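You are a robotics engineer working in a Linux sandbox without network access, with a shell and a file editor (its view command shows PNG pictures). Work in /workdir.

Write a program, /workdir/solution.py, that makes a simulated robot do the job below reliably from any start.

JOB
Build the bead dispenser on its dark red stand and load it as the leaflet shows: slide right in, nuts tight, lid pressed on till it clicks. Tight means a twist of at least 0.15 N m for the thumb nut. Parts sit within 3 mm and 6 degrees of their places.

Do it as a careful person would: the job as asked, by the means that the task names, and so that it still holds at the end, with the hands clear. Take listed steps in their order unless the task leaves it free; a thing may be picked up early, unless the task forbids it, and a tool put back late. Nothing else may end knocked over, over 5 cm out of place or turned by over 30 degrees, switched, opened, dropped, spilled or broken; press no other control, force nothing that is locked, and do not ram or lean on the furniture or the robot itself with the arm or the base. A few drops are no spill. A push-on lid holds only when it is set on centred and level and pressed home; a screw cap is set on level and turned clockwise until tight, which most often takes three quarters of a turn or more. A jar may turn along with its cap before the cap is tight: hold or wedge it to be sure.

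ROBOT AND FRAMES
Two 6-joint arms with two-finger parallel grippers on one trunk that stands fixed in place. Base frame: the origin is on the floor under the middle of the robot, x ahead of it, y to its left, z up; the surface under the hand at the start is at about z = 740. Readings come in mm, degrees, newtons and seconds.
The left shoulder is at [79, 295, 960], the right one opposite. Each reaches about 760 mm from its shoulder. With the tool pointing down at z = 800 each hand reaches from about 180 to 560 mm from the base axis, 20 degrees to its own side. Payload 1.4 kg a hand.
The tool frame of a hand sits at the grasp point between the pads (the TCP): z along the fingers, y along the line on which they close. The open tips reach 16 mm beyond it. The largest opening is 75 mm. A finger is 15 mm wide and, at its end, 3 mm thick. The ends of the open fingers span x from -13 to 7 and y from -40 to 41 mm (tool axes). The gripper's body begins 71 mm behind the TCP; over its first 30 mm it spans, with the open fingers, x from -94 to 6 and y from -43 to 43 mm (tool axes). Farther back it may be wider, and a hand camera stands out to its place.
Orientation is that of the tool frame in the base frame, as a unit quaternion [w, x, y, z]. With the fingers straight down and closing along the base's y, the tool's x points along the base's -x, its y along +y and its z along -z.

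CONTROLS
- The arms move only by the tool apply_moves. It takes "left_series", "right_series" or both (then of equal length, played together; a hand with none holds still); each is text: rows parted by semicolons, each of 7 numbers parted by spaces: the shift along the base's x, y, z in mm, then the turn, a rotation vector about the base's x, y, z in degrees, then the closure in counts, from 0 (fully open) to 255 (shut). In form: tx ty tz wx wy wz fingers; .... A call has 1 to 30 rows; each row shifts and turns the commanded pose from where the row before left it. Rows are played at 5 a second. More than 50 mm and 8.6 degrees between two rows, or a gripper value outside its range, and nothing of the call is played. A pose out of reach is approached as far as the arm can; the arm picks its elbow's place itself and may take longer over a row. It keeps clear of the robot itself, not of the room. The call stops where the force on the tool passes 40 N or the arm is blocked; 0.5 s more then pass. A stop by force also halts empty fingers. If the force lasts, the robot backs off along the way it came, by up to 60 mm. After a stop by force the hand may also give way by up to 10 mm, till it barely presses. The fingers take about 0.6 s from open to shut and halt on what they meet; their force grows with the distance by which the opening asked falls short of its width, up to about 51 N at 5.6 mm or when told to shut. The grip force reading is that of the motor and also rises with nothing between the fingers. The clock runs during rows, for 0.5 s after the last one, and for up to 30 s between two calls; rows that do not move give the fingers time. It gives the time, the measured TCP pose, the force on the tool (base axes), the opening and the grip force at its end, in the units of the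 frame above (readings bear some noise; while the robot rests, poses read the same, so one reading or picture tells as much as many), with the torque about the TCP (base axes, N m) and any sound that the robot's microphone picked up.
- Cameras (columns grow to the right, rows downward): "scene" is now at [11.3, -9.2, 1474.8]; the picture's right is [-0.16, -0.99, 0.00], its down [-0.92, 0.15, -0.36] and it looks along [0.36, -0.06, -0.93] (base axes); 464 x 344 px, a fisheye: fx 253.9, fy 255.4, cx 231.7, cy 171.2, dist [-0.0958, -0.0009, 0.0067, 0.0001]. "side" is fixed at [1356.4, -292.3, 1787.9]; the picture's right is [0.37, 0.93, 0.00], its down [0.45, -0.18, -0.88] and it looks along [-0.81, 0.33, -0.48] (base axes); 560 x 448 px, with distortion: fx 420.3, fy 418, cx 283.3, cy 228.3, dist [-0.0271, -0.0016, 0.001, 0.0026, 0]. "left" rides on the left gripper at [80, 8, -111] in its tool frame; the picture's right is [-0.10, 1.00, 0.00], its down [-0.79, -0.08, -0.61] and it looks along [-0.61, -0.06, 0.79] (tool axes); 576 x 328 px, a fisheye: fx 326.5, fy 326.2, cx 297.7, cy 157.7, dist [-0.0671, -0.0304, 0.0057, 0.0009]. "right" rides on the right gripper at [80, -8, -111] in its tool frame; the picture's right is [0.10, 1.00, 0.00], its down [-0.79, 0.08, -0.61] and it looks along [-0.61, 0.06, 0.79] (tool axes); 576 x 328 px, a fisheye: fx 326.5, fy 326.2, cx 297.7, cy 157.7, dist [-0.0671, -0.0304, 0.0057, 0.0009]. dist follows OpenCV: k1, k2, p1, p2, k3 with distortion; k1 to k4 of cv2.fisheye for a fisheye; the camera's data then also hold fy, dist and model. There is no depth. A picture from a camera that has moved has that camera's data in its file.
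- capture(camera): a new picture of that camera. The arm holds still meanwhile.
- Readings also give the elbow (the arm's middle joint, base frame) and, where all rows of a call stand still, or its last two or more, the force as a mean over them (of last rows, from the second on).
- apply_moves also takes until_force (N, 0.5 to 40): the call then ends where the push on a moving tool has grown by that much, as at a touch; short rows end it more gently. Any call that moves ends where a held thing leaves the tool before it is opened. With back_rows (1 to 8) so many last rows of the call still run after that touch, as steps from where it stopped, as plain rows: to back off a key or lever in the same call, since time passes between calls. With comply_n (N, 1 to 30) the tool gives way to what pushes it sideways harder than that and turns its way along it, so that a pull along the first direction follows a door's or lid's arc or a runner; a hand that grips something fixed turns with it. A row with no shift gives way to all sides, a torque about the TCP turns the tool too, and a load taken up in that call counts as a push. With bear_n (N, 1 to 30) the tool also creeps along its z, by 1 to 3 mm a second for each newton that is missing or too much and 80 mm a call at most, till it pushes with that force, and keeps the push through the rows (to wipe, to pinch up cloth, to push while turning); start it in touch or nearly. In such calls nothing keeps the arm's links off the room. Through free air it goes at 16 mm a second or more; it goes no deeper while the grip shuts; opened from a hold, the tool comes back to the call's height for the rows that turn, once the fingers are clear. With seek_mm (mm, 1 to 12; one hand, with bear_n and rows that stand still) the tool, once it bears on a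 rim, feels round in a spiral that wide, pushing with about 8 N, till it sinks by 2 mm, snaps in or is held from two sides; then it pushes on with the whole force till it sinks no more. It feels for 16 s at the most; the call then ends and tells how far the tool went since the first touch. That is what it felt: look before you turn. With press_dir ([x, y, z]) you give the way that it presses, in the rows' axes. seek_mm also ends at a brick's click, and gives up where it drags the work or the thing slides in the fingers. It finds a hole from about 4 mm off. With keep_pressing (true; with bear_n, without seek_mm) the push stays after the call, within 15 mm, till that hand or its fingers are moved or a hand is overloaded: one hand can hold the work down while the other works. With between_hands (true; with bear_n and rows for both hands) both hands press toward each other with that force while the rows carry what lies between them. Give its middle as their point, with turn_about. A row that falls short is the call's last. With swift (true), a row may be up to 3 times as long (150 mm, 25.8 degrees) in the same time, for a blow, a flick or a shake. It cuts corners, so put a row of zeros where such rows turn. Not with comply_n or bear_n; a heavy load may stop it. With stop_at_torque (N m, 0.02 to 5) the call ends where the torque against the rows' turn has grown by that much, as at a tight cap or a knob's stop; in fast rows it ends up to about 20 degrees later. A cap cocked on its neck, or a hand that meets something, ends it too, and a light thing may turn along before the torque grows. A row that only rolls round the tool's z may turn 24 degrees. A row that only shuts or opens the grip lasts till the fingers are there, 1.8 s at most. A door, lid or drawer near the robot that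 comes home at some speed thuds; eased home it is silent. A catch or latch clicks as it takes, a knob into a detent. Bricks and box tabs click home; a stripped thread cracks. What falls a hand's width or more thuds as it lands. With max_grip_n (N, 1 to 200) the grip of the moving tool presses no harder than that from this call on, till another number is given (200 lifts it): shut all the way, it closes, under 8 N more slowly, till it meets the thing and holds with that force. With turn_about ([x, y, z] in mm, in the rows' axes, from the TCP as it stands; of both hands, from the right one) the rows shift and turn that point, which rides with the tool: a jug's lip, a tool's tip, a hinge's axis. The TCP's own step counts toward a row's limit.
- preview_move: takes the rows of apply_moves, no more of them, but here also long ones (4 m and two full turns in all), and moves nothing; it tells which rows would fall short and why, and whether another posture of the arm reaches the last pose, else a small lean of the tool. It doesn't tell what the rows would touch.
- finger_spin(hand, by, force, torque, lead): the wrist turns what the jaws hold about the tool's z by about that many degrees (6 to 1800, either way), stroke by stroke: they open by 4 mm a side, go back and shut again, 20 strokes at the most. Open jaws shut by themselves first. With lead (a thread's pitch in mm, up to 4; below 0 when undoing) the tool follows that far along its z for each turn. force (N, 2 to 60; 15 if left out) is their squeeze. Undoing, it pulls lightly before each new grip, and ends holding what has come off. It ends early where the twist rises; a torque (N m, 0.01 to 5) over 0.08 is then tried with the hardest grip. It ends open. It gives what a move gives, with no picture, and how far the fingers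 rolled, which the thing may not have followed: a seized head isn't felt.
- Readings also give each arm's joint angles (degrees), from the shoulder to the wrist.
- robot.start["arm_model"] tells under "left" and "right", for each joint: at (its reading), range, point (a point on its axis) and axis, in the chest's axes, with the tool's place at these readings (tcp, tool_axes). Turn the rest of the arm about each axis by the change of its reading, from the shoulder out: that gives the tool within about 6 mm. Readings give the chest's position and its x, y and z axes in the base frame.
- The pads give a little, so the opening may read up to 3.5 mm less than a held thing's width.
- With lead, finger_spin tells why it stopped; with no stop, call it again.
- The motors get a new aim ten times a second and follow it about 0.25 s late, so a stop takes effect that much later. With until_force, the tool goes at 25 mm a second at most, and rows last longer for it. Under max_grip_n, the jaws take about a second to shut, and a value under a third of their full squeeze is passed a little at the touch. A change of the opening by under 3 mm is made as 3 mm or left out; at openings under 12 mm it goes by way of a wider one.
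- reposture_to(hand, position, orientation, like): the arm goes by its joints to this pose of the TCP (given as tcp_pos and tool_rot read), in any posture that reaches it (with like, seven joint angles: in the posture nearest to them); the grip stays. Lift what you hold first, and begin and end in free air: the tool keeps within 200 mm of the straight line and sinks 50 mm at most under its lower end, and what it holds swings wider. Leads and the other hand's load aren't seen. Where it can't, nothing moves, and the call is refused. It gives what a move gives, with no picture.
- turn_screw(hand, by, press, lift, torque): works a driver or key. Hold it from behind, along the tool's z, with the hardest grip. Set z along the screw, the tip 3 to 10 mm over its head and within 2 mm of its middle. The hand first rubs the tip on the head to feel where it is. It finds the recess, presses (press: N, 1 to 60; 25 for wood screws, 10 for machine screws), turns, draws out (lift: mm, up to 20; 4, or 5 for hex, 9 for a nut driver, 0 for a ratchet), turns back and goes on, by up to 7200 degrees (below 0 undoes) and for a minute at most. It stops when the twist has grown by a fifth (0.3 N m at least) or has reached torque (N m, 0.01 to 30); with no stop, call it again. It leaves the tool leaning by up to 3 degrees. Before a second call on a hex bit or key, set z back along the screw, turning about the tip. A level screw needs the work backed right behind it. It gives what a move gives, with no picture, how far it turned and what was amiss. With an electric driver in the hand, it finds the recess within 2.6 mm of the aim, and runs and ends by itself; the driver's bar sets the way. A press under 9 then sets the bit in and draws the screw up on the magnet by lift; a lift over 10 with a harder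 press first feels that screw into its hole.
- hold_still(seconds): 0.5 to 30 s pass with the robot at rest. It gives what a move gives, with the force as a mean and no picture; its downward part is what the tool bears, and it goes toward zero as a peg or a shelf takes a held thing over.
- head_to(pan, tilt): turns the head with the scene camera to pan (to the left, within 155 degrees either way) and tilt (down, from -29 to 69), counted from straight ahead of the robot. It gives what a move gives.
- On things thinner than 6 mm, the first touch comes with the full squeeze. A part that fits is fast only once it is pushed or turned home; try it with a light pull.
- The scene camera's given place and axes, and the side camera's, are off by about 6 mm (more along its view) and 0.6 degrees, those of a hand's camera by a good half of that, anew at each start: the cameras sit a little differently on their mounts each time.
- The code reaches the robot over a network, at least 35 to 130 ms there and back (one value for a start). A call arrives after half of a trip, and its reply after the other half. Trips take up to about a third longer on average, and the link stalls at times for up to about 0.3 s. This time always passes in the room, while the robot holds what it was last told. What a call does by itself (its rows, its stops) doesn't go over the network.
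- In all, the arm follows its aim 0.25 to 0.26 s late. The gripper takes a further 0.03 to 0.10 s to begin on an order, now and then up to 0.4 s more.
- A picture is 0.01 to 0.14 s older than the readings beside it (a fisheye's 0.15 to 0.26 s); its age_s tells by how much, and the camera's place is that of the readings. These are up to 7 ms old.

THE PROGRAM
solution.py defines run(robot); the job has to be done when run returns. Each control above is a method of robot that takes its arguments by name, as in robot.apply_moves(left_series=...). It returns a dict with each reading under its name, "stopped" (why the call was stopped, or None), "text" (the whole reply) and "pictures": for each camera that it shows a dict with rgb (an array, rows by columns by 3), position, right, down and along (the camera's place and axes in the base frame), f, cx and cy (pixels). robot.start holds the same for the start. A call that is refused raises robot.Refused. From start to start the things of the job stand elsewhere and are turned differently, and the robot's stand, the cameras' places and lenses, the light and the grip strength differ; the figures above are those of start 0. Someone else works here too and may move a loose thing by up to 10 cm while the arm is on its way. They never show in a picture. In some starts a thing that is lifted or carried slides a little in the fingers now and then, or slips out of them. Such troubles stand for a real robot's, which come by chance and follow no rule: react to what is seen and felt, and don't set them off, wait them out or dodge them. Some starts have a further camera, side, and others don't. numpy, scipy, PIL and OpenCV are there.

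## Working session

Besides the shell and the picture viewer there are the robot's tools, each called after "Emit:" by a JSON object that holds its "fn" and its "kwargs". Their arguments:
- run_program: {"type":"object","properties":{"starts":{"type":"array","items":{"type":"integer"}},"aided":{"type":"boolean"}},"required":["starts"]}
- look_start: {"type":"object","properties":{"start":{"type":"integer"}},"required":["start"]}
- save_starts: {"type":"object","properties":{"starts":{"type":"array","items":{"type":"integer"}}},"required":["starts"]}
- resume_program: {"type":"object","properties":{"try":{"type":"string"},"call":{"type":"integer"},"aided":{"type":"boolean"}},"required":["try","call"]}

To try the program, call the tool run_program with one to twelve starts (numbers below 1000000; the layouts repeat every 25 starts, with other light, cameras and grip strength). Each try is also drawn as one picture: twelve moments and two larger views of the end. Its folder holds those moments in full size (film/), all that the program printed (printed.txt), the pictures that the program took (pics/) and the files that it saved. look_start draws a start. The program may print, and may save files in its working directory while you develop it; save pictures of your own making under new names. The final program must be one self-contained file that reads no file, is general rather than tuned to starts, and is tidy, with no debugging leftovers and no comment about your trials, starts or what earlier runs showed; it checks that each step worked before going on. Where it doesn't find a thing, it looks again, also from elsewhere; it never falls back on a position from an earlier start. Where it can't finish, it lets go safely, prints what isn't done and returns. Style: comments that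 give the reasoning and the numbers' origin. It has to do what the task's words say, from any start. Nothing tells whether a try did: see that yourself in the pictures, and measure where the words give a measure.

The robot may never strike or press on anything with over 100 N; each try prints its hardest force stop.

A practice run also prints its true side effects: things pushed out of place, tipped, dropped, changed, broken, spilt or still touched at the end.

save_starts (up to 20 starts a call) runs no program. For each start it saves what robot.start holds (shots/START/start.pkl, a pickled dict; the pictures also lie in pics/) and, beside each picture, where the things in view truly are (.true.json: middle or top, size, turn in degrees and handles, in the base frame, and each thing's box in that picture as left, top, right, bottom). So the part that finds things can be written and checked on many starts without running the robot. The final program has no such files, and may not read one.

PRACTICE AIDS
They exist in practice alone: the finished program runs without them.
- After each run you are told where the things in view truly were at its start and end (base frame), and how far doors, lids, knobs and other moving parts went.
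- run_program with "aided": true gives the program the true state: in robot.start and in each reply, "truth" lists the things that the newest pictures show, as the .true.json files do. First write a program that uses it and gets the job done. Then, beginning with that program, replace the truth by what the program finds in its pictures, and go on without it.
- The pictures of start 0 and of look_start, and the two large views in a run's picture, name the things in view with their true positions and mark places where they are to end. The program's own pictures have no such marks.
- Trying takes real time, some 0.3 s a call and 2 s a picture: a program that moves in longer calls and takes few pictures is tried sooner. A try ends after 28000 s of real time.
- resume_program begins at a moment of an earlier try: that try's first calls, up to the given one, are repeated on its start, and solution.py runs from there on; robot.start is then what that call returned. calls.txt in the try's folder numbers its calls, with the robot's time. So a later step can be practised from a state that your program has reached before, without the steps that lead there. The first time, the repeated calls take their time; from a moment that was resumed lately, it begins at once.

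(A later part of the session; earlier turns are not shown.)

```bash
cd /workdir; cat src/f_cell.py src/g_find.py
```

```text
# ------------------------------------------------------------- the workplace

ROUND = ("nut", "cup", "tube", "bead", "lid")


def area_grid(pitch):
    """Table points in the stand's frame: the bench in front of the leaflets."""
    x, y = np.meshgrid(np.arange(-460, 581, pitch), np.arange(-360, 161, pitch))
    return np.stack([x, y, 0 * x], -1).astype(float)


class Part:
    def __init__(self, kind, T):
        self.kind, self.shape, self.T, self.done = kind, SHAPES[kind], T, False

    def prisms(self):
        T = self.T
        if self.kind == "slide":
            return [prism(T, half=(67.4, 16.9), top=21.4), prism(T, 56.5, corner=8, top=37)]
        if self.kind == "cover":
            return [prism(T, half=(58, 40), top=6), prism(T, corner=17.5, top=20.7)]
        if self.kind == "rest":
            return [prism(T, half=(75, 25), top=12)]
        r, top = {"nut": (11, 14), "cup": (22, 18.6), "tube": (20, 82), "bead": (10, 20), "lid": (21, 13)}[self.kind]
        return [prism(T, corner=r, top=top)]

    def balls(self):
        """Balls, in the part's frame, that cover its underside."""
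        if self.kind == "slide":
            return np.array([(x, y, 5, 5) for x in np.linspace(-64, 64, 7) for y in (-13, 13)])
        if self.kind == "cover":
            return np.array([(x, y, 3, 3) for x in np.linspace(-56, 56, 5) for y in (-38, 0, 38)])
        r = GRIPS[self.kind][1] / 2 - 4
        return np.c_[circle(r, 4, n=6)[:, :3], np.full(6, 4)]


class Cell:
    """The two arms, the stand and the parts, as far as they are known."""

    def __init__(self, robot):
        self.robot = robot
        self.arms = {side: Arm(robot, side) for side in SIDE}
        self.stand, self.stand_shape = None, stand_shape()
        self.parts = []
        self.bare = np.zeros(area_grid(8).size // 3)    # 1: bare table, -1: clutter, 0: not seen

    def on_stand(self, x, y, z, yaw=0.0):
        return self.stand @ upright([x, y, z], yaw)

    def block(self):
        return prism(self.stand, half=(59.8, 39.8), top=BLOCK_TOP)

    def board(self):
        return prism(self.stand, y=-29, half=(75, 78.8), top=BOARD_TOP)

    def obstacles(self, *but):
        # The robot's own beam, 8 mm larger than the head camera shows it.
        S, found = self.stand, [prism(np.eye(4), half=(180, 423), top=888)]
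        if S is None:
            return found
        found += [self.block(), self.board(), prism(S, 34, -41.5, (13.5, 11.5), top=30)]
        found += [prism(S, x, y, corner=3, top=STUD_TOP) for x, y in STUDS]
        # The leaflets and a tray of samples stand in a row behind the stand.
        found += [prism(S, 250, 210, (350, 30), top=275), prism(S, -210, 245, (110, 100), top=85)]
        held = [arm.held for arm in self.arms.values()]
        for part in self.parts:
            if part not in but and part not in held:
                found += part.prisms()
        return found

    def clutter(self, point, within=75):
        """Things near a point that the fingers should rather not touch: the board, the
        ring and whatever else was seen, taken to be as high as a capsule cup."""
        cells = apply(self.stand, area_grid(8).reshape(-1, 3)[self.bare < 0])
        cells = cells[norm(cells[:, :2] - point[:2]) < within]
        seen = [prism(pose(c), corner=3, top=28) for c in cells]
        return [self.board(), prism(self.stand, *RING, corner=25, top=RING_TOP)] + seen

    def others(self, *but):
        """Shapes and poses of all that may hide something from a camera, the stand first."""
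        return [(self.stand_shape, self.stand)] + [(p.shape, p.T) for p in self.parts if p not in but and p.shape]

    # ------------------------------------------------------------ moving about

    def balls(self, arm):
        """The hand, opened as it is or is about to be, and what it holds."""
        balls = hand_balls(arm.side, max(arm.opening, 75 * (1 - arm.closure / 255)))
        if arm.held:
            own = arm.held.balls()
            balls = np.vstack([balls, np.c_[apply(arm.grasp, own[:, :3]), own[:, 3]]])
        return balls

    def travel(self, arm, goal):
        """Takes the hand to a pose in free air, with the other arm out of the way."""
        for other in self.arms.values():
            if other is not arm:
                self.park(other)
        return self.follow(arm, goal)

    def follow(self, arm, goal):
        """Tells whether the hand got to `goal`; if it doesn't at once, it tries higher ways."""
        for lowest in (0, 110, 230):
            far = difference(goal, arm.hand)
            if norm(far[:3]) > 220 or norm(far[3:]) > 32:
                arm.local, arm.anchored = np.eye(4), False
            arm.bias = np.zeros(6)
            path = route(arm, arm.hand, goal, self.balls(arm), self.obstacles(), lowest)
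            # Three of the path's steps to a row, but a gentle start and end.
            n = len(path)
            chosen = sorted({1, 2, *range(4, n - 3, 3), n - 3, n - 2, n - 1} & set(range(n)))
            stopped = arm.go(*path[chosen], step=40)
            # Friction and sag leave a hand up to 5 mm and 4 degrees behind.
            lag = difference(arm.aim, arm.read)
            if not stopped and norm(lag[:3]) < 8 and norm(lag[3:]) < 4.5:
                arm.resync(0.4)
                return True
            print("LAG", lag, stopped)  # DEV
            if not stopped:
                # It may press on something, so it backs off.
                arm.go(*path[:-8:-1])
                arm.resync(1)
        return False

    def park(self, arm):
        s = SIDE[arm.side]
        place = shoulder(arm.side) + [130, 225 * s, 40]
        if norm(arm.hand[:3, 3] - place) > 30:
            self.follow(arm, hand_at(place, 60 * s, 0))

    # --------------------------------------------------------------- calibration

    def measure_mount(self, arm, views):
        """Places the camera in the hand by the outline of the fingers."""
        doubt, information, total = [4, 4, 4, 0.3, 0.3, 0.3], np.zeros((6, 6)), np.zeros(6)
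        for view in views:
            view.T, view.hand = arm.nominal, None
            fit = view.fit_around(finger_shape(view.opening), np.eye(4), doubt, (-4, 0, 4), spread=8)
            if fit.score > 0.5:
                weight = np.linalg.inv(fit.cov)
                information += weight
                total += weight @ difference(fit.T, np.eye(4))
        if not information.any():
            return False
        arm.mount = inv(nudged(np.eye(4), np.linalg.solve(information, total))) @ arm.nominal
        return True

    def anchor(self, arm, view, q, learn=False):
        """Sets a view right by the stand, as far as that is in sight."""
        shape, others, centre = self.stand_shape, self.others()[1:], view.hand[:3, 3]
        if not arm.sightings:
            fit = view.fit_around(shape, self.stand, [12, 12, 8, 3, 3, 4], (-16, 0, 16), others, 11)
        elif arm.anchored:
            fit = view.fit(shape, self.stand, [1.2, 1.2, 1, 0.3, 0.3, 0.3], others, 4, centre)
        else:
            doubt = np.array([2, 2, 2, 0.6, 0.6, 0.6]) * (2 if len(arm.sightings) < 3 else 1)
            fit = view.fit(shape, self.stand, doubt, others, 8, centre)
        view.anchor = fit  # DEV
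        if fit.count < (12 if arm.anchored else 40) or fit.score < (0.4 if arm.anchored and fit.count > 50 else 0.55):
            return
        if learn and fit.count >= 40:
            fit = view.fit(shape, fit.T, [9, 9, 9, 4, 4, 4], others, 2)
        view.move_to(self.stand @ inv(fit.T) @ view.T)
        if learn and fit.count >= 40:
            arm.learn(q, view.hand, Fit(self.stand, cov=fit.cov))
        arm.anchored = True

    def look(self, arm, learn=False):
        """A view from the hand, as true as the stand in it can make it."""
        view = arm.picture()
        self.anchor(arm, view, arm.angles(), learn)
        arm.seen_at(view.hand)
        return view

    def viewpoint(self, arm, target, distance, elevation, turn=0.0):
        """A hand pose within reach whose camera looks at `target`, or None.

        The camera looks down by `elevation`, and `turn` degrees to the left of
        the way from the shoulder. The fingers hide the middle of the picture's
        far half, so the target is put 10 degrees to the near side of its axis.
        """
        yaw = bearing(arm.side, target) + turn
        T = hand_at([0, 0, 0], yaw, 90 - elevation - 37.7 + 10)
        sight = upright([0, 0, 0], yaw)[:3, :3] @ rot([0, elevation, 0]) @ [distance, 0, 0]
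        T = shifted(T, target - sight - (T @ arm.mount)[:3, 3])
        free = clearance(T[None], hand_balls(arm.side, 75), self.obstacles())[0] > 30
        return T if free and arm.slack(T) > 4 else None

    def look_at(self, arm, point, turn, ways=((230, 50), (280, 42), (340, 35), (420, 30))):
        """Takes the hand to where it sees a point, at one of the distances and elevations `ways`."""
        spots = (self.viewpoint(arm, point, d, e, turn * share) for share in (1, 0.5, 0) for d, e in ways)
        spot = next((T for T in spots if T is not None), None)
        return spot is not None and self.travel(arm, spot)

    def nearest_first(self, point):
        return sorted(self.arms.values(), key=lambda arm: radius(arm.side, point))

    def sight(self, arm, hand):
        """Anchors the arm on its way to the pose `hand`.

        A leaning hand's camera looks over the stand rather than at it. So it
        looks from a little farther back or with less lean, but from as near to
        that pose as will show 130 samples of the stand's outline.
        """
        changes = np.array(list(itertools.product((0, -50, -100, -150), (0, -60, 60), (0, 40, -30), (0, 13, 26))), float)
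        level = rot((yaw_of(hand @ upright([0, 0, 0], 90)) + 90) * UP)
        options = pose(hand[:3, 3] + changes[:, :3] @ level.T, rot(np.outer(changes[:, 3], level[:, 1])) @ hand[:3, :3])
        fine = (arm.slack(options) > 3) & (clearance(options, self.balls(arm), self.obstacles()) > 20)
        costs, best, view = norm(changes * [0.2, 0.2, 0.2, 0.9]), (0.0, hand), arm.view
        for k in sorted(np.flatnonzero(fine), key=lambda k: costs[k]):
            if 130 - costs[k] > best[0]:
                view.hand, view.T, view.opening = options[k], options[k] @ arm.mount, arm.opening
                around = view.surroundings([(arm.held.shape, options[k] @ arm.grasp)] if arm.held else [])
                merit = min(len(view.visible_edges(self.stand_shape, self.stand, around)[0]), 130) - costs[k]
                best = max(best, (merit, options[k]), key=lambda option: option[0])
        print("  sight", round(best[0]), difference(best[1], hand))  # DEV
        self.travel(arm, best[1])
        return self.look(arm, learn=True)

    def calibrate(self, arm):
        """Looks at the stand from three sides, each time with another opening."""
        target, views = apply(self.stand, [0, -15, 45]), []
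        choices = [(280, 50), (320, 42), (380, 35), (450, 32), (530, 28), (620, 26)]
        for turn, opening in ((0, 75), (40, 50), (-40, 30)):
            spots = (self.viewpoint(arm, target, d, e, turn * share) for d, e in choices for share in (1, 0.6))
            spot = next((T for T in spots if T is not None), None)
            if spot is not None:
                arm.closure = closure_for(opening)
                self.travel(arm, spot)
                views.append((arm.picture(), arm.angles()))
        self.measure_mount(arm, [view for view, _ in views])
        for view, q in views:
            view.hand, arm.anchored = arm.model(q), False
            view.T = view.hand @ arm.mount
            self.anchor(arm, view, q, learn=True)
        arm.local, arm.anchored = np.eye(4), False
        return bool(arm.sightings)

    def find_stand(self, view):
        """The best fit of the stand to any dark red patch of about its size."""
        _, _, stats, middles = cv2.connectedComponentsWithStats((view.looks[RED] > 0.5).astype(np.uint8))
        best = Fit(None)
        for stat, middle in zip(stats[1:], middles[1:]):
            p = view.on_level(middle, TABLE + 50)
            area = stat[4] * (norm(p - view.T[:3, 3]) / view.lens.f[0]) ** 2
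            if 2500 < area < 25000 and norm(p[:2]) < 950 and p[0] > 100:
                for yaw in range(-180, 1, 20):
                    fit = view.fit(self.stand_shape, upright([p[0], p[1], TABLE], yaw), [20, 20, 3, 0.3, 0.3, 15])
                    if fit.count > 60 and fit.score > best.score:
                        best = fit
        return best


# ------------------------------------------------------------------ searching

# What each kind shows from above, in the order of search, large before small:
# how many there are, the height of the top, its half length, half width and
# corner radius, and its colour. The wooden rest matters as the beads' support.
TOPS = {"cover": (1, 6, 54, 36, 4, PURPLE), "slide": (1, 19, 67, 17, 0, WOOD),
        "rest": (1, 11, 75, 25, 0, WOOD), "lid": (1, 10, 0, 0, 21, PURPLE),
        "cup": (1, 16, 0, 0, 22, GREEN), "bead": (3, 12, 0, 0, 10.5, PURPLE),
        "nut": (2, 12, 0, 0, 11, BRASS), "tube": (1, 78, 0, 0, 19, WHITE)}
# Only the tube and the nuts topple when they fall. Per kind: what it then shows from above,
# how far from its foot its middle is, and the turns and tilts (from its radii) to be tried.
TOPPLED = {"tube": ((1, 20, 38, 12, 3, WHITE), 41, [(0, 85), (180, 85)]),
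           "nut": (TOPS["nut"], 7, [(0, 180), *itertools.product(range(0, 360, 30), (52, 90))])}


def toppled(kind, middle, turn, tilt):
    return upright(middle, turn) @ pose(R=rot([0, tilt, 0])) @ pose(-TOPPLED[kind][1] * UP)


def correlate(image, kernel):
    return cv2.filter2D(np.float32(image), -1, np.float32(kernel), borderType=cv2.BORDER_CONSTANT)


def hints(view, stand, top, others, within=999):
    """The places and yaws, `within` mm of the stand, at which a view looks most like `top`.

    The picture is mapped onto the level of that top, where it has its true
    outline, and is matched by the direction of its edges and by colour.
    """
    _, level, a, b, corner, colour = top
    pitch = 4 if a else 2
    grid = apply(stand, area_grid(pitch) + level * UP)
    local = apply(inv(view.T), grid)
    uv = view.lens.project(local)
    free = ~np.isin(view.expected(others), (HAND, RED, colour))
    free = sample(cv2.erode(np.float32(free), np.ones((2, 2))), uv / 4) * view.lens.shows(local) * (norm(local) < 600)

    def mapped(image):
        return sample(cv2.GaussianBlur(image, (0, 0), 0.3 * pitch), uv)

    # Squaring the gradient as a complex number drops its sign and keeps its direction.
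    image = mapped(view.mixed)
    slope = (cv2.Sobel(image, -1, 1, 0) + 1j * cv2.Sobel(image, -1, 0, 1)) / 8
    slope = (slope * slope).sum(-1) / (0.7 * image[..., 0] + 0.15) ** 2
    slope *= ramp(np.abs(slope) ** 0.5, 0.01, 0.06) * free / (np.abs(slope) + 1e-9)
    # Brass and clear plastic mirror anything, but aren't purple, green or red.
    plain = colour in (BRASS, WHITE)
    look = -mapped(view.looks[PURPLE] + view.looks[GREEN] + view.looks[RED]) if plain else mapped(view.looks[colour]) * free
    steps = pitch * np.arange(-int((a + corner + 14) / pitch), int((a + corner + 14) / pitch) + 1)
    patch = np.stack([*np.meshgrid(steps, steps), 0 * np.outer(steps, steps)], -1)
    yaws, merits = np.arange(0, 180 if a else 1, 10), []
    for yaw in yaws:
        out = gaps(patch, [(0, 0, yaw, a, b, corner, 999)], table=False)
        rim, inside, band = np.exp(-0.5 * (out / pitch) ** 2), out < 0, (out > 2) & (out < 10)
        rim = rim / rim.sum() * np.exp(2j * np.arctan2(*np.gradient(out)))
        merits.append(correlate(slope.real, rim.real) + correlate(slope.imag, rim.imag)
                      + correlate(look, inside / inside.sum() - (0 if plain else 0.7) * band / band.sum()))
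    best, found = np.max(merits, 0) * (norm(grid - stand[:3, 3]) < within), []
    while len(found) < 5 and best.max() > (0.4 if plain else 0.65):
        i, j = np.unravel_index(best.argmax(), best.shape)
        found.append((grid[i, j], yaw_of(stand) + yaws[np.argmax([m[i, j] for m in merits])]))
        best[norm(grid - grid[i, j]) < b + corner + 4] = 0
    return found


def likeness(view, kind, fit, others):
    """How like the part a fitted outline is, from 0 to 1, and the share of it in sight."""
    inside, outside, share = view.colour_match(SHAPES[kind], fit.T, TOPS[kind][5], others)
    if kind == "nut" and tilt_of(fit.T) < 30:
        # Brass shows anything from black to white, but the bore is darker than the face.
        dark = view.at(view.looks[DARK], apply(fit.T, np.vstack([NUT_TOP * UP, circle(7, NUT_TOP, n=12)[:, :3]])))
        return fit.score * ramp(dark[0] - np.median(dark[1:]), 0, 0.4), share
    if kind == "tube":
        # The clear body leaves only faint edges; the collar has next to no colour.
        vivid = view.at(view.vivid, apply(fit.T, circle(17, 80)[:, :3])).mean()
        return min(1.0, 1.25 * fit.score) * ramp(vivid, 0.4, 0.2), share
    # Glare pales the large flat tops of the cover and the wooden parts.
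    return fit.score * ramp(inside - 0.5 * outside, 0, 0.8 if kind == "cup" else 0.5 if kind in ROUND else 0.3), share


class Finder(Cell):

    def lookouts(self, arm, cells):
        """Hand poses to search from, and how well each shows each cell, from 0 to 1."""
        out, swing, height, turn, lean = np.array(list(itertools.product(
            (220, 300, 380, 460), range(-75, 61, 15), (150, 210), (-70, -35, 0, 35, 70), (-20, 0))), float).T
        swing *= SIDE[arm.side]
        points = shoulder(arm.side) * [1, 1, 0] + np.c_[
            out * np.cos(np.radians(swing)), out * np.sin(np.radians(swing)), TABLE + height]
        hands = hand_at(points, swing + turn, lean)
        hands = hands[(arm.slack(hands) > 6) & (points[:, 0] > 230)
                      & (clearance(hands, hand_balls(arm.side, 0), self.obstacles()) > 45)]
        cameras, lens = hands @ arm.mount, arm.lens
        # The shut fingers, widened by half a small part, hide the same pixels from everywhere.
        rays = lens.coarse_rays()
        free = first_hits(rays.reshape(-1, 3), hand_solids(0) @ arm.mount)[0] < 0
        free = cv2.erode(np.float32(free.reshape(rays.shape[:2]) & lens.shows(rays)), np.ones((9, 9)))
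        local, back = apply(inv(cameras), cells), cameras[:, None, :3, 3] - cells
        worth = sample(free, lens.project(local) / 4)
        worth *= ramp(norm(back), 540, 330) * ramp(back[..., 2] / norm(back), 0.45, 0.75)
        for z in (25, 50, 75):
            worth *= gaps(cells + back * z / back[..., 2:], [self.block()]) > 5
        return hands, worth

    def resting(self, view, point, yaw):
        """The pose of a part whose top shows at `point`: on the rest, the board or the table."""
        ray = (point - view.T[:3, 3]) / (point[2] - view.T[2, 3])
        for support in [p.prisms()[0] for p in self.parts if p.kind == "rest"] + [self.board()]:
            p = point + ray * (support[6] - TABLE)
            if gaps(p * [1, 1, 0], [support], table=False) < 0:
                return upright([p[0], p[1], support[6]], yaw)
        return upright([point[0], point[1], TABLE], yaw)

    def upright_poses(self, view, kind):
        """The poses that a view hints at for a part that stands on the table."""
        return [self.resting(view, point, yaw + turn) for point, yaw in hints(view, self.stand, TOPS[kind], self.others())
                for turn in ((0, 180) if kind == "slide" else (0,))]

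    def fallen_poses(self, view, kind):
        """The poses that a view hints at for a part that has fallen on the stand, or on its side."""
        deck = shifted(self.stand, (BLOCK_TOP if kind in ("slide", "cover") else COVER_TOP) * UP)
        poses = [upright([*point[:2], deck[2, 3]], yaw + turn) for point, yaw in hints(view, deck, TOPS[kind], [], 90)
                 for turn in ((0, 180) if kind == "slide" else (0,))]
        if kind in TOPPLED:
            top, _, ways = TOPPLED[kind]
            poses += [toppled(kind, point - 2 * UP, yaw + turn, tilt)
                      for point, yaw in hints(view, self.stand, top, self.others()) for turn, tilt in ways]
        return poses

    def rate(self, views, kind, T, fallen):
        """How like a part at T the views look, from 0 to 1, and its pose in the best of them."""
        others, total, weights, best = self.others(), 0.0, 0.3, (0.0, T)
        doubt = [5, 5, 4, 6, 6, 8] if fallen else [4, 4, 1, 0.2, 0.2, 0.01 if kind in ROUND else 5]
        for view in views:
            top = apply(inv(view.T) @ T, TOPS[kind][1] * UP)
            if norm(top) < 600 and view.lens.shows(top, -20):
                shifts = (-4, 0, 4) if kind == "nut" and not fallen else (0,)
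                fit = view.fit_around(SHAPES[kind], T, doubt, shifts, others, 5.5)
                like, share = likeness(view, kind, fit, others)
                weight = ramp(share, 0.3, 0.9) * ramp(norm(top), 620, 350) * (fit.count >= 15)
                total, weights = total + like * weight, weights + weight
                best = max(best, (like * weight, fit.T), key=lambda b: b[0])
        return total / weights, best[1]

    def candidates(self, views, kind, memory, fallen):
        """Rated poses of a kind; `memory` keeps what each view alone makes of its hints."""
        for view in views:
            if (view, kind, fallen) not in memory:
                poses = self.fallen_poses(view, kind) if fallen else self.upright_poses(view, kind)
                memory[view, kind, fallen] = [self.rate([view], kind, T, fallen) for T in poses]
        found = []
        for rating, T in sorted((p for view in views for p in memory[view, kind, fallen]), key=lambda p: -p[0]):
            taken = [other for _, other in found] + [p.T for p in self.parts if p.kind == kind]
            if rating > 0.12 and len(found) < 6 and all(norm(T[:3, 3] - other[:3, 3]) > 14 for other in taken):
                found.append(self.rate(views, kind, T, fallen))
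        return found

    def missing(self, kind):
        return TOPS[kind][0] - sum(p.kind == kind for p in self.parts)

    def identify(self, views, least, memory, lost):
        """Adds the missing parts that are rated over `least`; gives the places of likely others."""
        unsure = []
        for kind in filter(self.missing, TOPS):
            found = self.candidates(views, kind, memory, False)
            if lost and kind != "rest":
                # A toppled nut or tube rolls in circles, so it stays near where it fell.
                found += [(rating * ramp(norm(T[:2, 3] - lost[0][:2]), 400, 200), T)
                          for rating, T in self.candidates(views, kind, memory, True)]
            print("  cand", kind, [(round(r, 2), T[:3, 3].round(), round(tilt_of(T))) for r, T in sorted(found, key=lambda p: -p[0])[:3]])  # DEV
            # A nut that stands also rates up to 0.55 as one that lies, but not the other way round.
            for rating, T in sorted(found, key=lambda p: 0.2 * (tilt_of(p[1]) > 30) - p[0])[:self.missing(kind)]:
                if rating > least and all(norm(T[:3, 3] - p.T[:3, 3]) > 14 for p in self.parts if p.kind == kind):
                    self.parts.append(Part(kind, levelled(kind, T)))
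                else:
                    unsure.append(T[:3, 3])
        return unsure

    def map_clutter(self, views):
        """Marks where the table is bare, and where only strong colour has shown 14 mm above it."""
        points = apply(self.stand, area_grid(8).reshape(-1, 3) + 14 * UP)
        for view in views:
            free = cv2.erode(np.float32(view.expected(self.others()) == NOTHING), np.ones((4, 4)))
            local = apply(inv(view.T), points)
            seen = (view.at(free, points, 4) > 0.5) & view.lens.shows(local) & (norm(local) < 500) & (self.bare <= 0)
            self.bare[seen] = np.where(view.at(view.vivid, points)[seen] > 0.42, -1, 1)

    def search(self, lost=(), strict=False):
        """Looks until all missing parts are found; first around the places of those `lost`.

        Each view is taken from where most of what is still unseen shows, so
        that a part hidden by the stand or by glare is seen from another side.
        """
        cells = apply(self.stand, area_grid(20).reshape(-1, 3))
        cells = cells[np.minimum(radius("left", cells), radius("right", cells)) < 720]

        def around(places, width):
            return sum(np.exp(-(norm(cells[:, :2] - p[:2]) / width) ** 2) for p in places)

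        weights = ramp(norm(cells - self.stand[:3, 3]), 800, 300) * (0.03 if lost else 1) + around(lost, 110)
        spots = [(arm, *self.lookouts(arm, cells)) for arm in self.arms.values()]
        views, memory = [], {}
        for count in range(1, 25):
            arm, hands, worth = max(spots, key=lambda s: (s[2] @ weights).max())
            k = (worth @ weights).argmax()
            weights *= 1 - 0.8 * worth[k]
            worth[k] = 0
            arm.closure = 255
            self.travel(arm, hands[k])
            views.append(self.look(arm, learn=True))
            if count >= (2 if lost else 8) and count % 2 == 0:
                # Parts rate 0.5 to 0.9 and look-alikes under 0.35. With many views less
                # has to do, unless it is in doubt whether a part is missing at all.
                unsure = self.identify(views, 0.45 if strict or count < 14 else 0.33 if count < 20 else 0.25, memory, lost)
                weights += 10 * weights.mean() * around(unsure, 30)
                if not any(map(self.missing, TOPS)):
                    break
        self.map_clutter(views)
        absent = [kind for kind in TOPS if kind != "rest" and self.missing(kind)]
        if absent:
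            raise Stuck("can't find: " + ", ".join(absent))

    def look_again(self, part):
        """Searches for a part, starting from where it was last."""
        self.parts.remove(part)
        self.search([part.T[:3, 3]])
        self.inspect([p for p in self.parts if p.kind == part.kind][-1])

    def inspect(self, part):
        """Finds out which way up a nut is that may have fallen.

        From afar or from one side it looks much the same in all of them, so every
        way is fitted in three close views, at first widely and then narrowly.
        """
        if part.kind != "nut":
            return
        _, half, ways = TOPPLED["nut"]
        middle, views = apply(part.T, half * UP), []
        for arm, turn in itertools.product(self.nearest_first(middle), (0, 45, -45)):
            arm.closure = 0
            if len(views) < 3 and self.look_at(arm, middle, turn, ((200, 40), (200, 60), (240, 70), (320, 45), (400, 35))):
                views.append(self.look(arm))
        for shifts in ((-7, 0, 7), (-2, 2)) if views else ():
            options = [[view.fit_around(part.shape, toppled("nut", middle, turn, tilt), [3, 3, 2, 1, 1, 8], shifts, self.others(part))
                        for view in views] for turn, tilt in [(0, 0)] + ways]
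            fits = max(options, key=lambda option: sum(fit.score for fit in option))
            middle = np.average([apply(fit.T, half * UP) for fit in fits], 0, [fit.score ** 2 + 1e-6 for fit in fits])
            part.T = levelled("nut", pose(middle, max(fits, key=lambda fit: fit.score).T[:3, :3]) @ pose(-half * UP))
            print("  INSPECT", middle, round(tilt_of(part.T)), [round(fit.score, 2) for fit in fits])  # DEV
```

```bash
cd /workdir; cat src/h_handle.py
```

```text
# ---------------------------------------------------------- picking and placing

Plan = collections.namedtuple("Plan", "cost arm yaw lean goal", defaults=(np.inf, None, 0, 0, None))

# Squeeze in N: gentle on the thin cup and the beads, else all that the fingers
# have, since the slide hangs 56 mm off its knob and the lid has to be pressed.
SQUEEZE = {"cup": 25, "bead": 25}
# The tilts at which a toppled part may be let go. A nut tips upright from under 40 degrees
# and onto its side from under 118, as follows from its radii and its centre of mass.
LANDINGS = {"tube": (0, 85), "nut": (0, 12, 24, 75, 90, 105)}


def landing(kind, grasp, balls):
    """The most upright pose in which a held part meets the level z = 0 before the hand does, or None."""
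    hand, points = inv(grasp), np.vstack(SHAPES[kind].edges)[:, :3]
    for tilt, way in itertools.product(LANDINGS[kind], (1, -1)):
        T = pose(R=rot(way * tilt * hand[:3, 1]))
        T = shifted(T, -apply(T, points)[:, 2].min() * UP)
        if (apply(T @ hand, balls[:, :3])[:, 2] - balls[:, 3])[balls[:, 2] < -35].min() > 2:
            return T
    return None


def cheapest(take, put, turns):
    """Least cost, and the indices of turn, yaw and lean, of one grip that serves
    two places, where the part is turned by one of `turns` steps of YAWS."""
    total = np.array([take + np.roll(put, -turn, 0) for turn in turns])
    return total.min(), *np.unravel_index(total.argmin(), total.shape)


class Handler(Finder):

    def __init__(self, robot):
        super().__init__(robot)
        self.failures = []      # arm, place and hand yaw of each grip that went wrong

    def costs(self, arm, part, T, spare):
        """The costs of the grips on a part at T; the camera should see it past all else."""
        prisms = self.obstacles(part)
        sight = apply(grip_pose(part.kind, T, YAWS[:, None], LEANS), np.outer(np.linspace(0.3, 0.8, 6), arm.mount[:3, 3]))
        hidden = ramp(gaps(sight, prisms, table=False).min(-1), 15, 0)
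        # From 30 degrees of lean on, the tube's foot is below the picture.
        blind = (part.kind == "tube") * ramp(LEANS, 30, 50)
        return grip_costs(arm, part.kind, T, prisms, self.clutter(T[:3, 3]), spare) + 10 * hidden + 3 * blind

    def take_costs(self, arm, part):
        """What each grip costs where the part lies; one that failed is tried from another side."""
        cost = self.costs(arm, part, part.T, 7)
        for other, place, yaw in self.failures:
            if other is arm and norm(place - part.T[:3, 3]) < 30:
                cost += 4 * ramp(np.abs(wrap(yaw_of(part.T) + YAWS - yaw)), 50, 10)[:, None]
        return cost

    def plan(self, part, goals):
        """The cheapest way to take a part to one of the poses `goals` in one grip."""
        best = Plan()
        for arm in self.arms.values():
            take = self.take_costs(arm, part)
            for goal in goals if np.isfinite(take).any() else ():
                put = self.costs(arm, part, goal, 4)
                cost, k, i, j = cheapest(take, put, range(len(YAWS)) if part.kind in ROUND else [0])
                plan = Plan(cost, arm, YAWS[i], LEANS[j], goal @ upright([0, 0, 0], YAWS[k]))
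                if part.kind == "bead":
                    # A ball may be picked up with one lean and let go with another.
                    (i, j), (k, m) = (np.unravel_index(c.argmin(), c.shape) for c in (take, put))
                    turn = grip_pose("bead", goal, YAWS[k], LEANS[m]) @ inv(grip_pose("bead", np.eye(4), YAWS[i], LEANS[j]))
                    plan = Plan(take.min() + put.min(), arm, YAWS[i], LEANS[j],
                                twist(np.r_[0, 0, 0, rotvec(turn[:3, :3])], apply(goal, BEAD * UP)) @ pose(goal[:3, 3]))
                best = min(best, plan, key=lambda p: p.cost)
        return best

    def free_spots(self, part, shunned=()):
        """Roomy places for a part's grip point on bare table, well away from the points `shunned`."""
        grid = area_grid(8)
        points = apply(self.stand, grid.reshape(-1, 3))
        room = 8 * cv2.distanceTransform(np.uint8(self.bare >= 0).reshape(grid.shape[:2]), cv2.DIST_L2, 3).ravel()
        room = np.minimum(room, gaps(points + UP, self.obstacles(part), table=False))
        # The bench's front edge is 360 mm from the stand; nothing is put within 100 mm of it.
        room[(self.bare <= 0) | (grid[..., 1].ravel() < -260) | (points[:, 0] < 200)] = 0
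        for point in shunned:
            room[norm(points - point) < 190] = 0
        merit = np.minimum(room, 90) - 0.15 * np.abs(points[:, 1]) - 0.15 * np.abs(points[:, 0] - 380)
        merit[room < 35] = -np.inf
        for _ in range(10):
            if np.isfinite(merit.max()):
                yield points[merit.argmax()]
                merit[norm(points - points[merit.argmax()]) < 70] = -np.inf

    def plan_aside(self, part, goals, shunned=()):
        """The way to a free spot on the table from which one of `goals` can be reached."""
        best, prisms, steps = Plan(), self.obstacles(part), np.arange(len(YAWS))
        takes = {arm: self.take_costs(arm, part) for arm in self.arms.values()}
        puts = {arm: np.min([self.costs(arm, part, goal, 4) for goal in goals], 0) for arm in self.arms.values()}
        for spot in self.free_spots(part, shunned):
            poses = upright(spot, YAWS) @ pose([-GRIPS[part.kind][0], 0, 0])
            here = {arm: grip_costs(arm, part.kind, poses[0], prisms) for arm in self.arms.values()}
            onward = np.min([[cheapest(puts[arm], here[arm], [k])[0] for k in steps] for arm in here], 0)
            if part.kind in ROUND:
                onward[:] = onward.min()
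            balls = part.balls()
            room = (gaps(apply(poses, balls[:, :3]), prisms + self.clutter(spot, 170), table=False) - balls[:, 3]).min(1)
            onward += np.where(room > 10, 2 * ramp(room, 40, 10), np.inf)
            for arm, k in itertools.product(here, steps):
                cost, _, i, j = cheapest(takes[arm], here[arm], [k])
                best = min(best, Plan(cost + onward[k], arm, YAWS[i], LEANS[j], poses[k]), key=lambda p: p.cost)
        return best

    # ------------------------------------------------------------------ picking

    def refit(self, arm, part, doubt=None, shifts=(0,)):
        """Fits a resting part in a new picture; `doubt` is the last fit's covariance.

        The stand isn't used here. That way the pictures taken on the way down
        share one frame, and together they tell how far off the part is.
        """
        view, others = arm.picture(), self.others(part)
        turn = 0.01 if part.kind in ROUND else 5
        if doubt is None:
            flat = tilt_of(part.T) < 4 and part.T[2, 3] < TABLE + 15
            doubt = np.diag(np.square([5, 5, 4 if part.kind == "bead" else 2, 0.4, 0.4, turn] if flat else [5, 5, 4, 4, 4, 5]))
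        doubt = doubt + np.diag(np.square([0.4, 0.4, 0.3, 0.1, 0.1, turn / 50]))
        fit = view.fit_around(part.shape, part.T, doubt, shifts, others, 8 if len(shifts) > 1 else 5.5)
        like = likeness(view, part.kind, fit, others)[0]
        print("  refit", round(fit.score, 2), round(like, 2), fit.count, difference(fit.T, part.T))  # DEV
        # The search is good to a few mm. There, a clear outline or the right colours
        # will do, as glare may spoil either; farther off it takes both.
        if sum([like > 0.25, fit.score > 0.5, norm(difference(fit.T, part.T)[:3]) < 10]) < 2 or fit.score < 0.35 or fit.count < 10:
            return None
        part.T = fit.T
        return fit.cov

    def take(self, part, plan):
        """Grips a resting part, lifts it and measures how it sits in the hand."""
        arm, (x, width, _) = plan.arm, GRIPS[part.kind]
        print("TAKE", part.kind, arm.side, round(plan.cost, 1), plan.lean, plan.yaw, part.T[:3, 3])  # DEV

        def grip(above):
            return shifted(grip_pose(part.kind, levelled(part.kind, part.T), plan.yaw, plan.lean), above * UP)

        def missed(why):
            self.failures.append((arm, part.T[:3, 3], yaw_of(part.T) + plan.yaw))
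            arm.jaws(width + 14)
            arm.go(way_up(arm, arm.hand, grip(HOVER)[2, 3])[-1])
            arm.resync(1)
            return Lost(part, why)

        arm.closure = closure_for(width + 14)
        for _ in range(3):
            if not self.travel(arm, grip(HOVER)):
                raise missed("the hand can't get there")
            before = part.T
            doubt = self.refit(arm, part, None, (-9, 0, 9))
            if doubt is None:
                raise missed("it isn't where it was")
            if norm(difference(part.T, before)[:3]) < 6:
                break
        for above in (15, 0):
            stopped = arm.go(grip(above))
            if not above and not stopped:
                arm.settle(grip(0), 0.8, tries=3)
            if stopped or norm(difference(arm.hand, grip(above))[:3]) > (9 if above else 4):
                raise missed("the hand can't get down to it")
            nearer = self.refit(arm, part, doubt)
            doubt = doubt if nearer is None else nearer
        arm.settle(grip(0), 1.2, tries=2)
        arm.jaws(0, max_grip_n=SQUEEZE.get(part.kind, 200))
        print("  closed", arm.opening, difference(arm.hand, grip(0))[:3])  # DEV
        # The pads give, so the opening reads up to 3.5 mm short.
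        if not -4.5 < arm.opening - width < 2:
            raise missed("the fingers didn't close on it")
        grasp = inv(arm.hand) @ part.T
        arm.held, arm.grasp = part, shifted(grasp, [0, -apply(grasp, [x, 0, 0])[1], 0])
        arm.go(shifted(arm.hand, HOVER * UP))
        self.check_grasp(arm, self.look(arm))

    def check_grasp(self, arm, view):
        """Fits the held part in the picture and updates its pose in the hand.

        The fingers hide its flanks, so its size tells little about its distance;
        that stays as it was measured on the table, unless it has slid.
        """
        part, centre = arm.held, view.hand[:3, 3]
        others, along = self.others(part), (centre - view.T[:3, 3]) / norm(centre - view.T[:3, 3])
        if view.hidden(part.shape, part.T, others):
            print("   HIDDEN")  # DEV
            return
        tilt, turn = (0.01 if part.kind == "bead" else 1.5), (0.01 if part.kind in ROUND else 2)
        doubt = np.diag(np.square([1.5, 1.5, 1.5, tilt, tilt, turn]))
        doubt[:3, :3] -= (1.5 ** 2 - 0.15 ** 2) * np.outer(along, along)
        fit = view.fit(part.shape, part.T, doubt, others, 5.5, centre)
        if fit.score < 0.4:
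            wide = view.fit_around(part.shape, part.T, [3, 3, 3, 3 * tilt, 3 * tilt, 2 * turn], (-8, -4, 0, 4, 8), others, 8, centre)
            print("   WIDE", round(fit.score, 2), round(wide.score, 2), difference(wide.T, part.T))  # DEV
            fit = wide if wide.score > fit.score + 0.15 else fit
        print("   held", round(fit.score, 2), fit.count, difference(fit.T, part.T), "anchor", round(view.anchor.score, 2), view.anchor.count)  # DEV
        if fit.score > 0.3 and fit.count >= 15:
            part.T, arm.grasp = fit.T, inv(view.hand) @ fit.T

    def in_the_way(self, part, goals):
        """The loose parts that lie in a part's place, or that make it much harder to get it there."""
        cost, goal = self.plan(part, goals).cost, goals[0][:3, 3]
        for other in [p for p in self.parts if p is not part and not p.done and p.kind != "rest"]:
            gap = norm(other.T[:2, 3] - goal[:2]) - (GRIPS[part.kind][1] + GRIPS[other.kind][1]) / 2
            if gap < 6 and other.T[2, 3] > goal[2] - 10:
                yield other
            elif cost > 10 and min(gap, norm(other.T[:3, 3] - part.T[:3, 3])) < 130:
                self.parts.remove(other)
                easier = self.plan(part, goals).cost < cost - 5
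                self.parts.append(other)
                if easier:
                    yield other

    def make_room(self, part, goals):
        """Sets aside one thing that is in a part's way, if there is one; tells whether it did."""
        for other in self.in_the_way(part, goals):
            plan = self.plan_aside(other, [self.on_stand(0, 0, TUBE_TOP)], [part.T[:3, 3], goals[0][:3, 3]])
            print("ROOM", other.kind, plan.cost)  # DEV
            if plan.cost < 40 and tilt_of(other.T) <= 30:
                self.set_aside(other, plan)
                return True
        return False

    def fetch(self, kind, goals):
        """Picks up a part so that it can go to one of `goals`; gives the arm and that goal."""
        for _ in range(6):
            loose = [p for p in self.parts if p.kind == kind and not p.done]
            if all(tilt_of(p.T) > 30 for p in loose):
                self.stand_up(loose[0])
                continue
            loose = [p for p in loose if tilt_of(p.T) <= 30]
            plan, part = min(((self.plan(p, goals), p) for p in loose), key=lambda option: option[0].cost)
            if self.make_room(part, goals):
                continue
            detour, other = min(((self.plan_aside(p, goals), p) for p in loose), key=lambda option: option[0].cost)
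            # Setting a part down on the way has to be worth a second grip.
            if plan.cost < detour.cost + 4:
                self.take(part, plan)
                return plan.arm, plan.goal
            if not detour.arm:
                break
            self.set_aside(other, detour)
        raise Stuck(f"no hand can take the {kind} to its place")

    # ------------------------------------------------------------------ placing

    def carry(self, arm, T, step=6.0, **options):
        """Moves the held part straight to T; gives how far from there it got."""
        arm.go(T @ inv(arm.grasp), step=step, **options)
        return difference(arm.hand @ arm.grasp, T)

    def lower(self, arm, T, lag=6.5):
        """Sends the held part down to T in steps of 2 mm; gives the last step's pose.

        It ends at a click, at a push of 24 N, or where the part stays `lag` mm
        behind: friction accounts for 2 mm of that, and each further mm is a push
        of 0.7 N with the arm stretched out and of 2 N with it bent. The push would
        drive a leaning hand outward and tip it, so each step steers it back.
        """
        arm.bias[2], top = 0, difference(arm.hand @ arm.grasp, T)[2]
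        for above in np.linspace(top, 0, 2 + int(abs(top) / 2))[1:]:
            error = self.carry(arm, shifted(T, above * UP))
            print("     low", round(above, 1), error, arm.reply[arm.side + "_force"])  # DEV
            if error[2] > lag or "snap" in arm.reply["text"] or arm.reply[arm.side + "_force"][2] > 24:
                break
            arm.bias = np.clip(arm.bias - error * [0.6, 0.6, 0, 0.4, 0.4, 0.4], -lag, lag)
        return shifted(T, above * UP)

    def let_go(self, arm):
        """Stops pushing, opens and rises clear of the part.

        It opens by 4 mm a side, but by 10 on top of the tube, where there is room.
        """
        arm.play(between(arm.side, arm.aim, arm.read, 12))
        part = arm.unhand()
        arm.jaws(GRIPS[part.kind][1] + (20 if part.kind in ("tube", "lid") else 8))
        arm.go(way_up(arm, arm.hand, arm.hand[2, 3] + HOVER)[-1])

    def set_down(self, arm, T):
        for _ in range(3):
            if self.travel(arm, shifted(T, HOVER * UP) @ inv(arm.grasp)):
                break
            self.bare[norm(apply(self.stand, area_grid(8).reshape(-1, 3)) - T[:3, 3]) < 50] = -1
            T = self.spot_for(arm)
        self.check_grasp(arm, self.look(arm))
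        # A descending hand stops 1 to 2 mm short, and the table's height is known to 2 mm.
        self.carry(arm, shifted(T, -3 * UP))
        part = arm.held
        self.let_go(arm)
        part.T = upright([*part.T[:2, 3], TABLE], yaw_of(part.T) if part.kind not in ROUND else 0)

    def spot_for(self, arm):
        """The free spot and turn at which the hand can best set down what it holds."""
        kind, balls, options = arm.held.kind, self.balls(arm), []
        rest = landing(kind, arm.grasp, balls) if kind in LANDINGS else pose([-GRIPS[kind][0], 0, 0])
        if rest is None:
            rest = pose(GRIPS[kind][1] / 2 * UP, arm.held.T[:3, :3])
        for spot in self.free_spots(arm.held):
            poses = upright(spot, YAWS) @ rest
            hands = poses @ inv(arm.grasp)
            room = (gaps(apply(hands, balls[:, :3]), self.obstacles(), table=False) - balls[:, 3]).min(1)
            room = np.minimum(room, 3 * arm.slack(hands))
            options.append((room.max(), poses[room.argmax()]))
        if not options:
            raise Stuck("there is no free spot on the table")
        return max(options, key=lambda option: option[0])[1]

    def put_back(self, arm):
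        """Sets the held part down on the table, and gives it."""
        part = arm.held
        arm.go(way_up(arm, arm.hand, arm.hand[2, 3] + HOVER)[-1])
        self.set_down(arm, self.spot_for(arm))
        return part

    def stand_up(self, part):
        """Takes a part that has toppled, and swings the hand until it is upright.

        If one swing isn't enough, it is laid on its side nearer by for the next.
        """
        leans, plan = np.arange(-180, 180, 5), Plan()
        grasps = inv(grip_pose(part.kind, part.T, 0, leans)) @ part.T
        rests = [landing(part.kind, grasp, hand_balls("left", GRIPS[part.kind][1] + 20)) for grasp in grasps]
        ends = [np.inf if T is None else tilt_of(T) / 3 + (180 - tilt_of(T @ inv(grasp))) / 7 for T, grasp in zip(rests, grasps)]
        for arm in self.arms.values():
            cost = ends + grip_costs(arm, part.kind, part.T, self.obstacles(part), self.clutter(part.T[:3, 3]), 7, leans)
            i, j = np.unravel_index(cost.argmin(), cost.shape)
            plan = min(plan, Plan(cost[i, j], arm, YAWS[i], leans[j]), key=lambda p: p.cost)
        if not plan.arm:
            raise Stuck(f"the {part.kind} has toppled where no hand can take it")
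        self.take(part, plan)
        self.look_again(self.put_back(plan.arm))

    def set_aside(self, part, plan):
        print("ASIDE", plan.goal[:3, 3])  # DEV
        self.take(part, plan)
        self.set_down(plan.arm, plan.goal)

    def bring(self, arm, T):
        """Takes the held part to 10 mm above T, and anchors the arm on the way."""
        self.sight(arm, shifted(T, 10 * UP) @ inv(arm.grasp))
        self.check_grasp(arm, arm.view)
        self.follow(arm, shifted(T, 10 * UP) @ inv(arm.grasp))
        self.check_grasp(arm, self.look(arm))

    def line_up(self, arm, T, lever=0.0):
        """Holds the part at T, as truly as the pictures can tell."""
        for _ in range(3):
            arm.go(T @ inv(arm.grasp))
            arm.settle(T @ inv(arm.grasp), 0.6, lever, 4)
            self.check_grasp(arm, self.look(arm))
            error = difference(arm.held.T, T)
            print("  line", error, self.true_error(arm.held))  # DEV
            if norm(error[:2]) + lever * np.radians(abs(error[5])) < 1 and abs(error[2]) < 2:
                return
```

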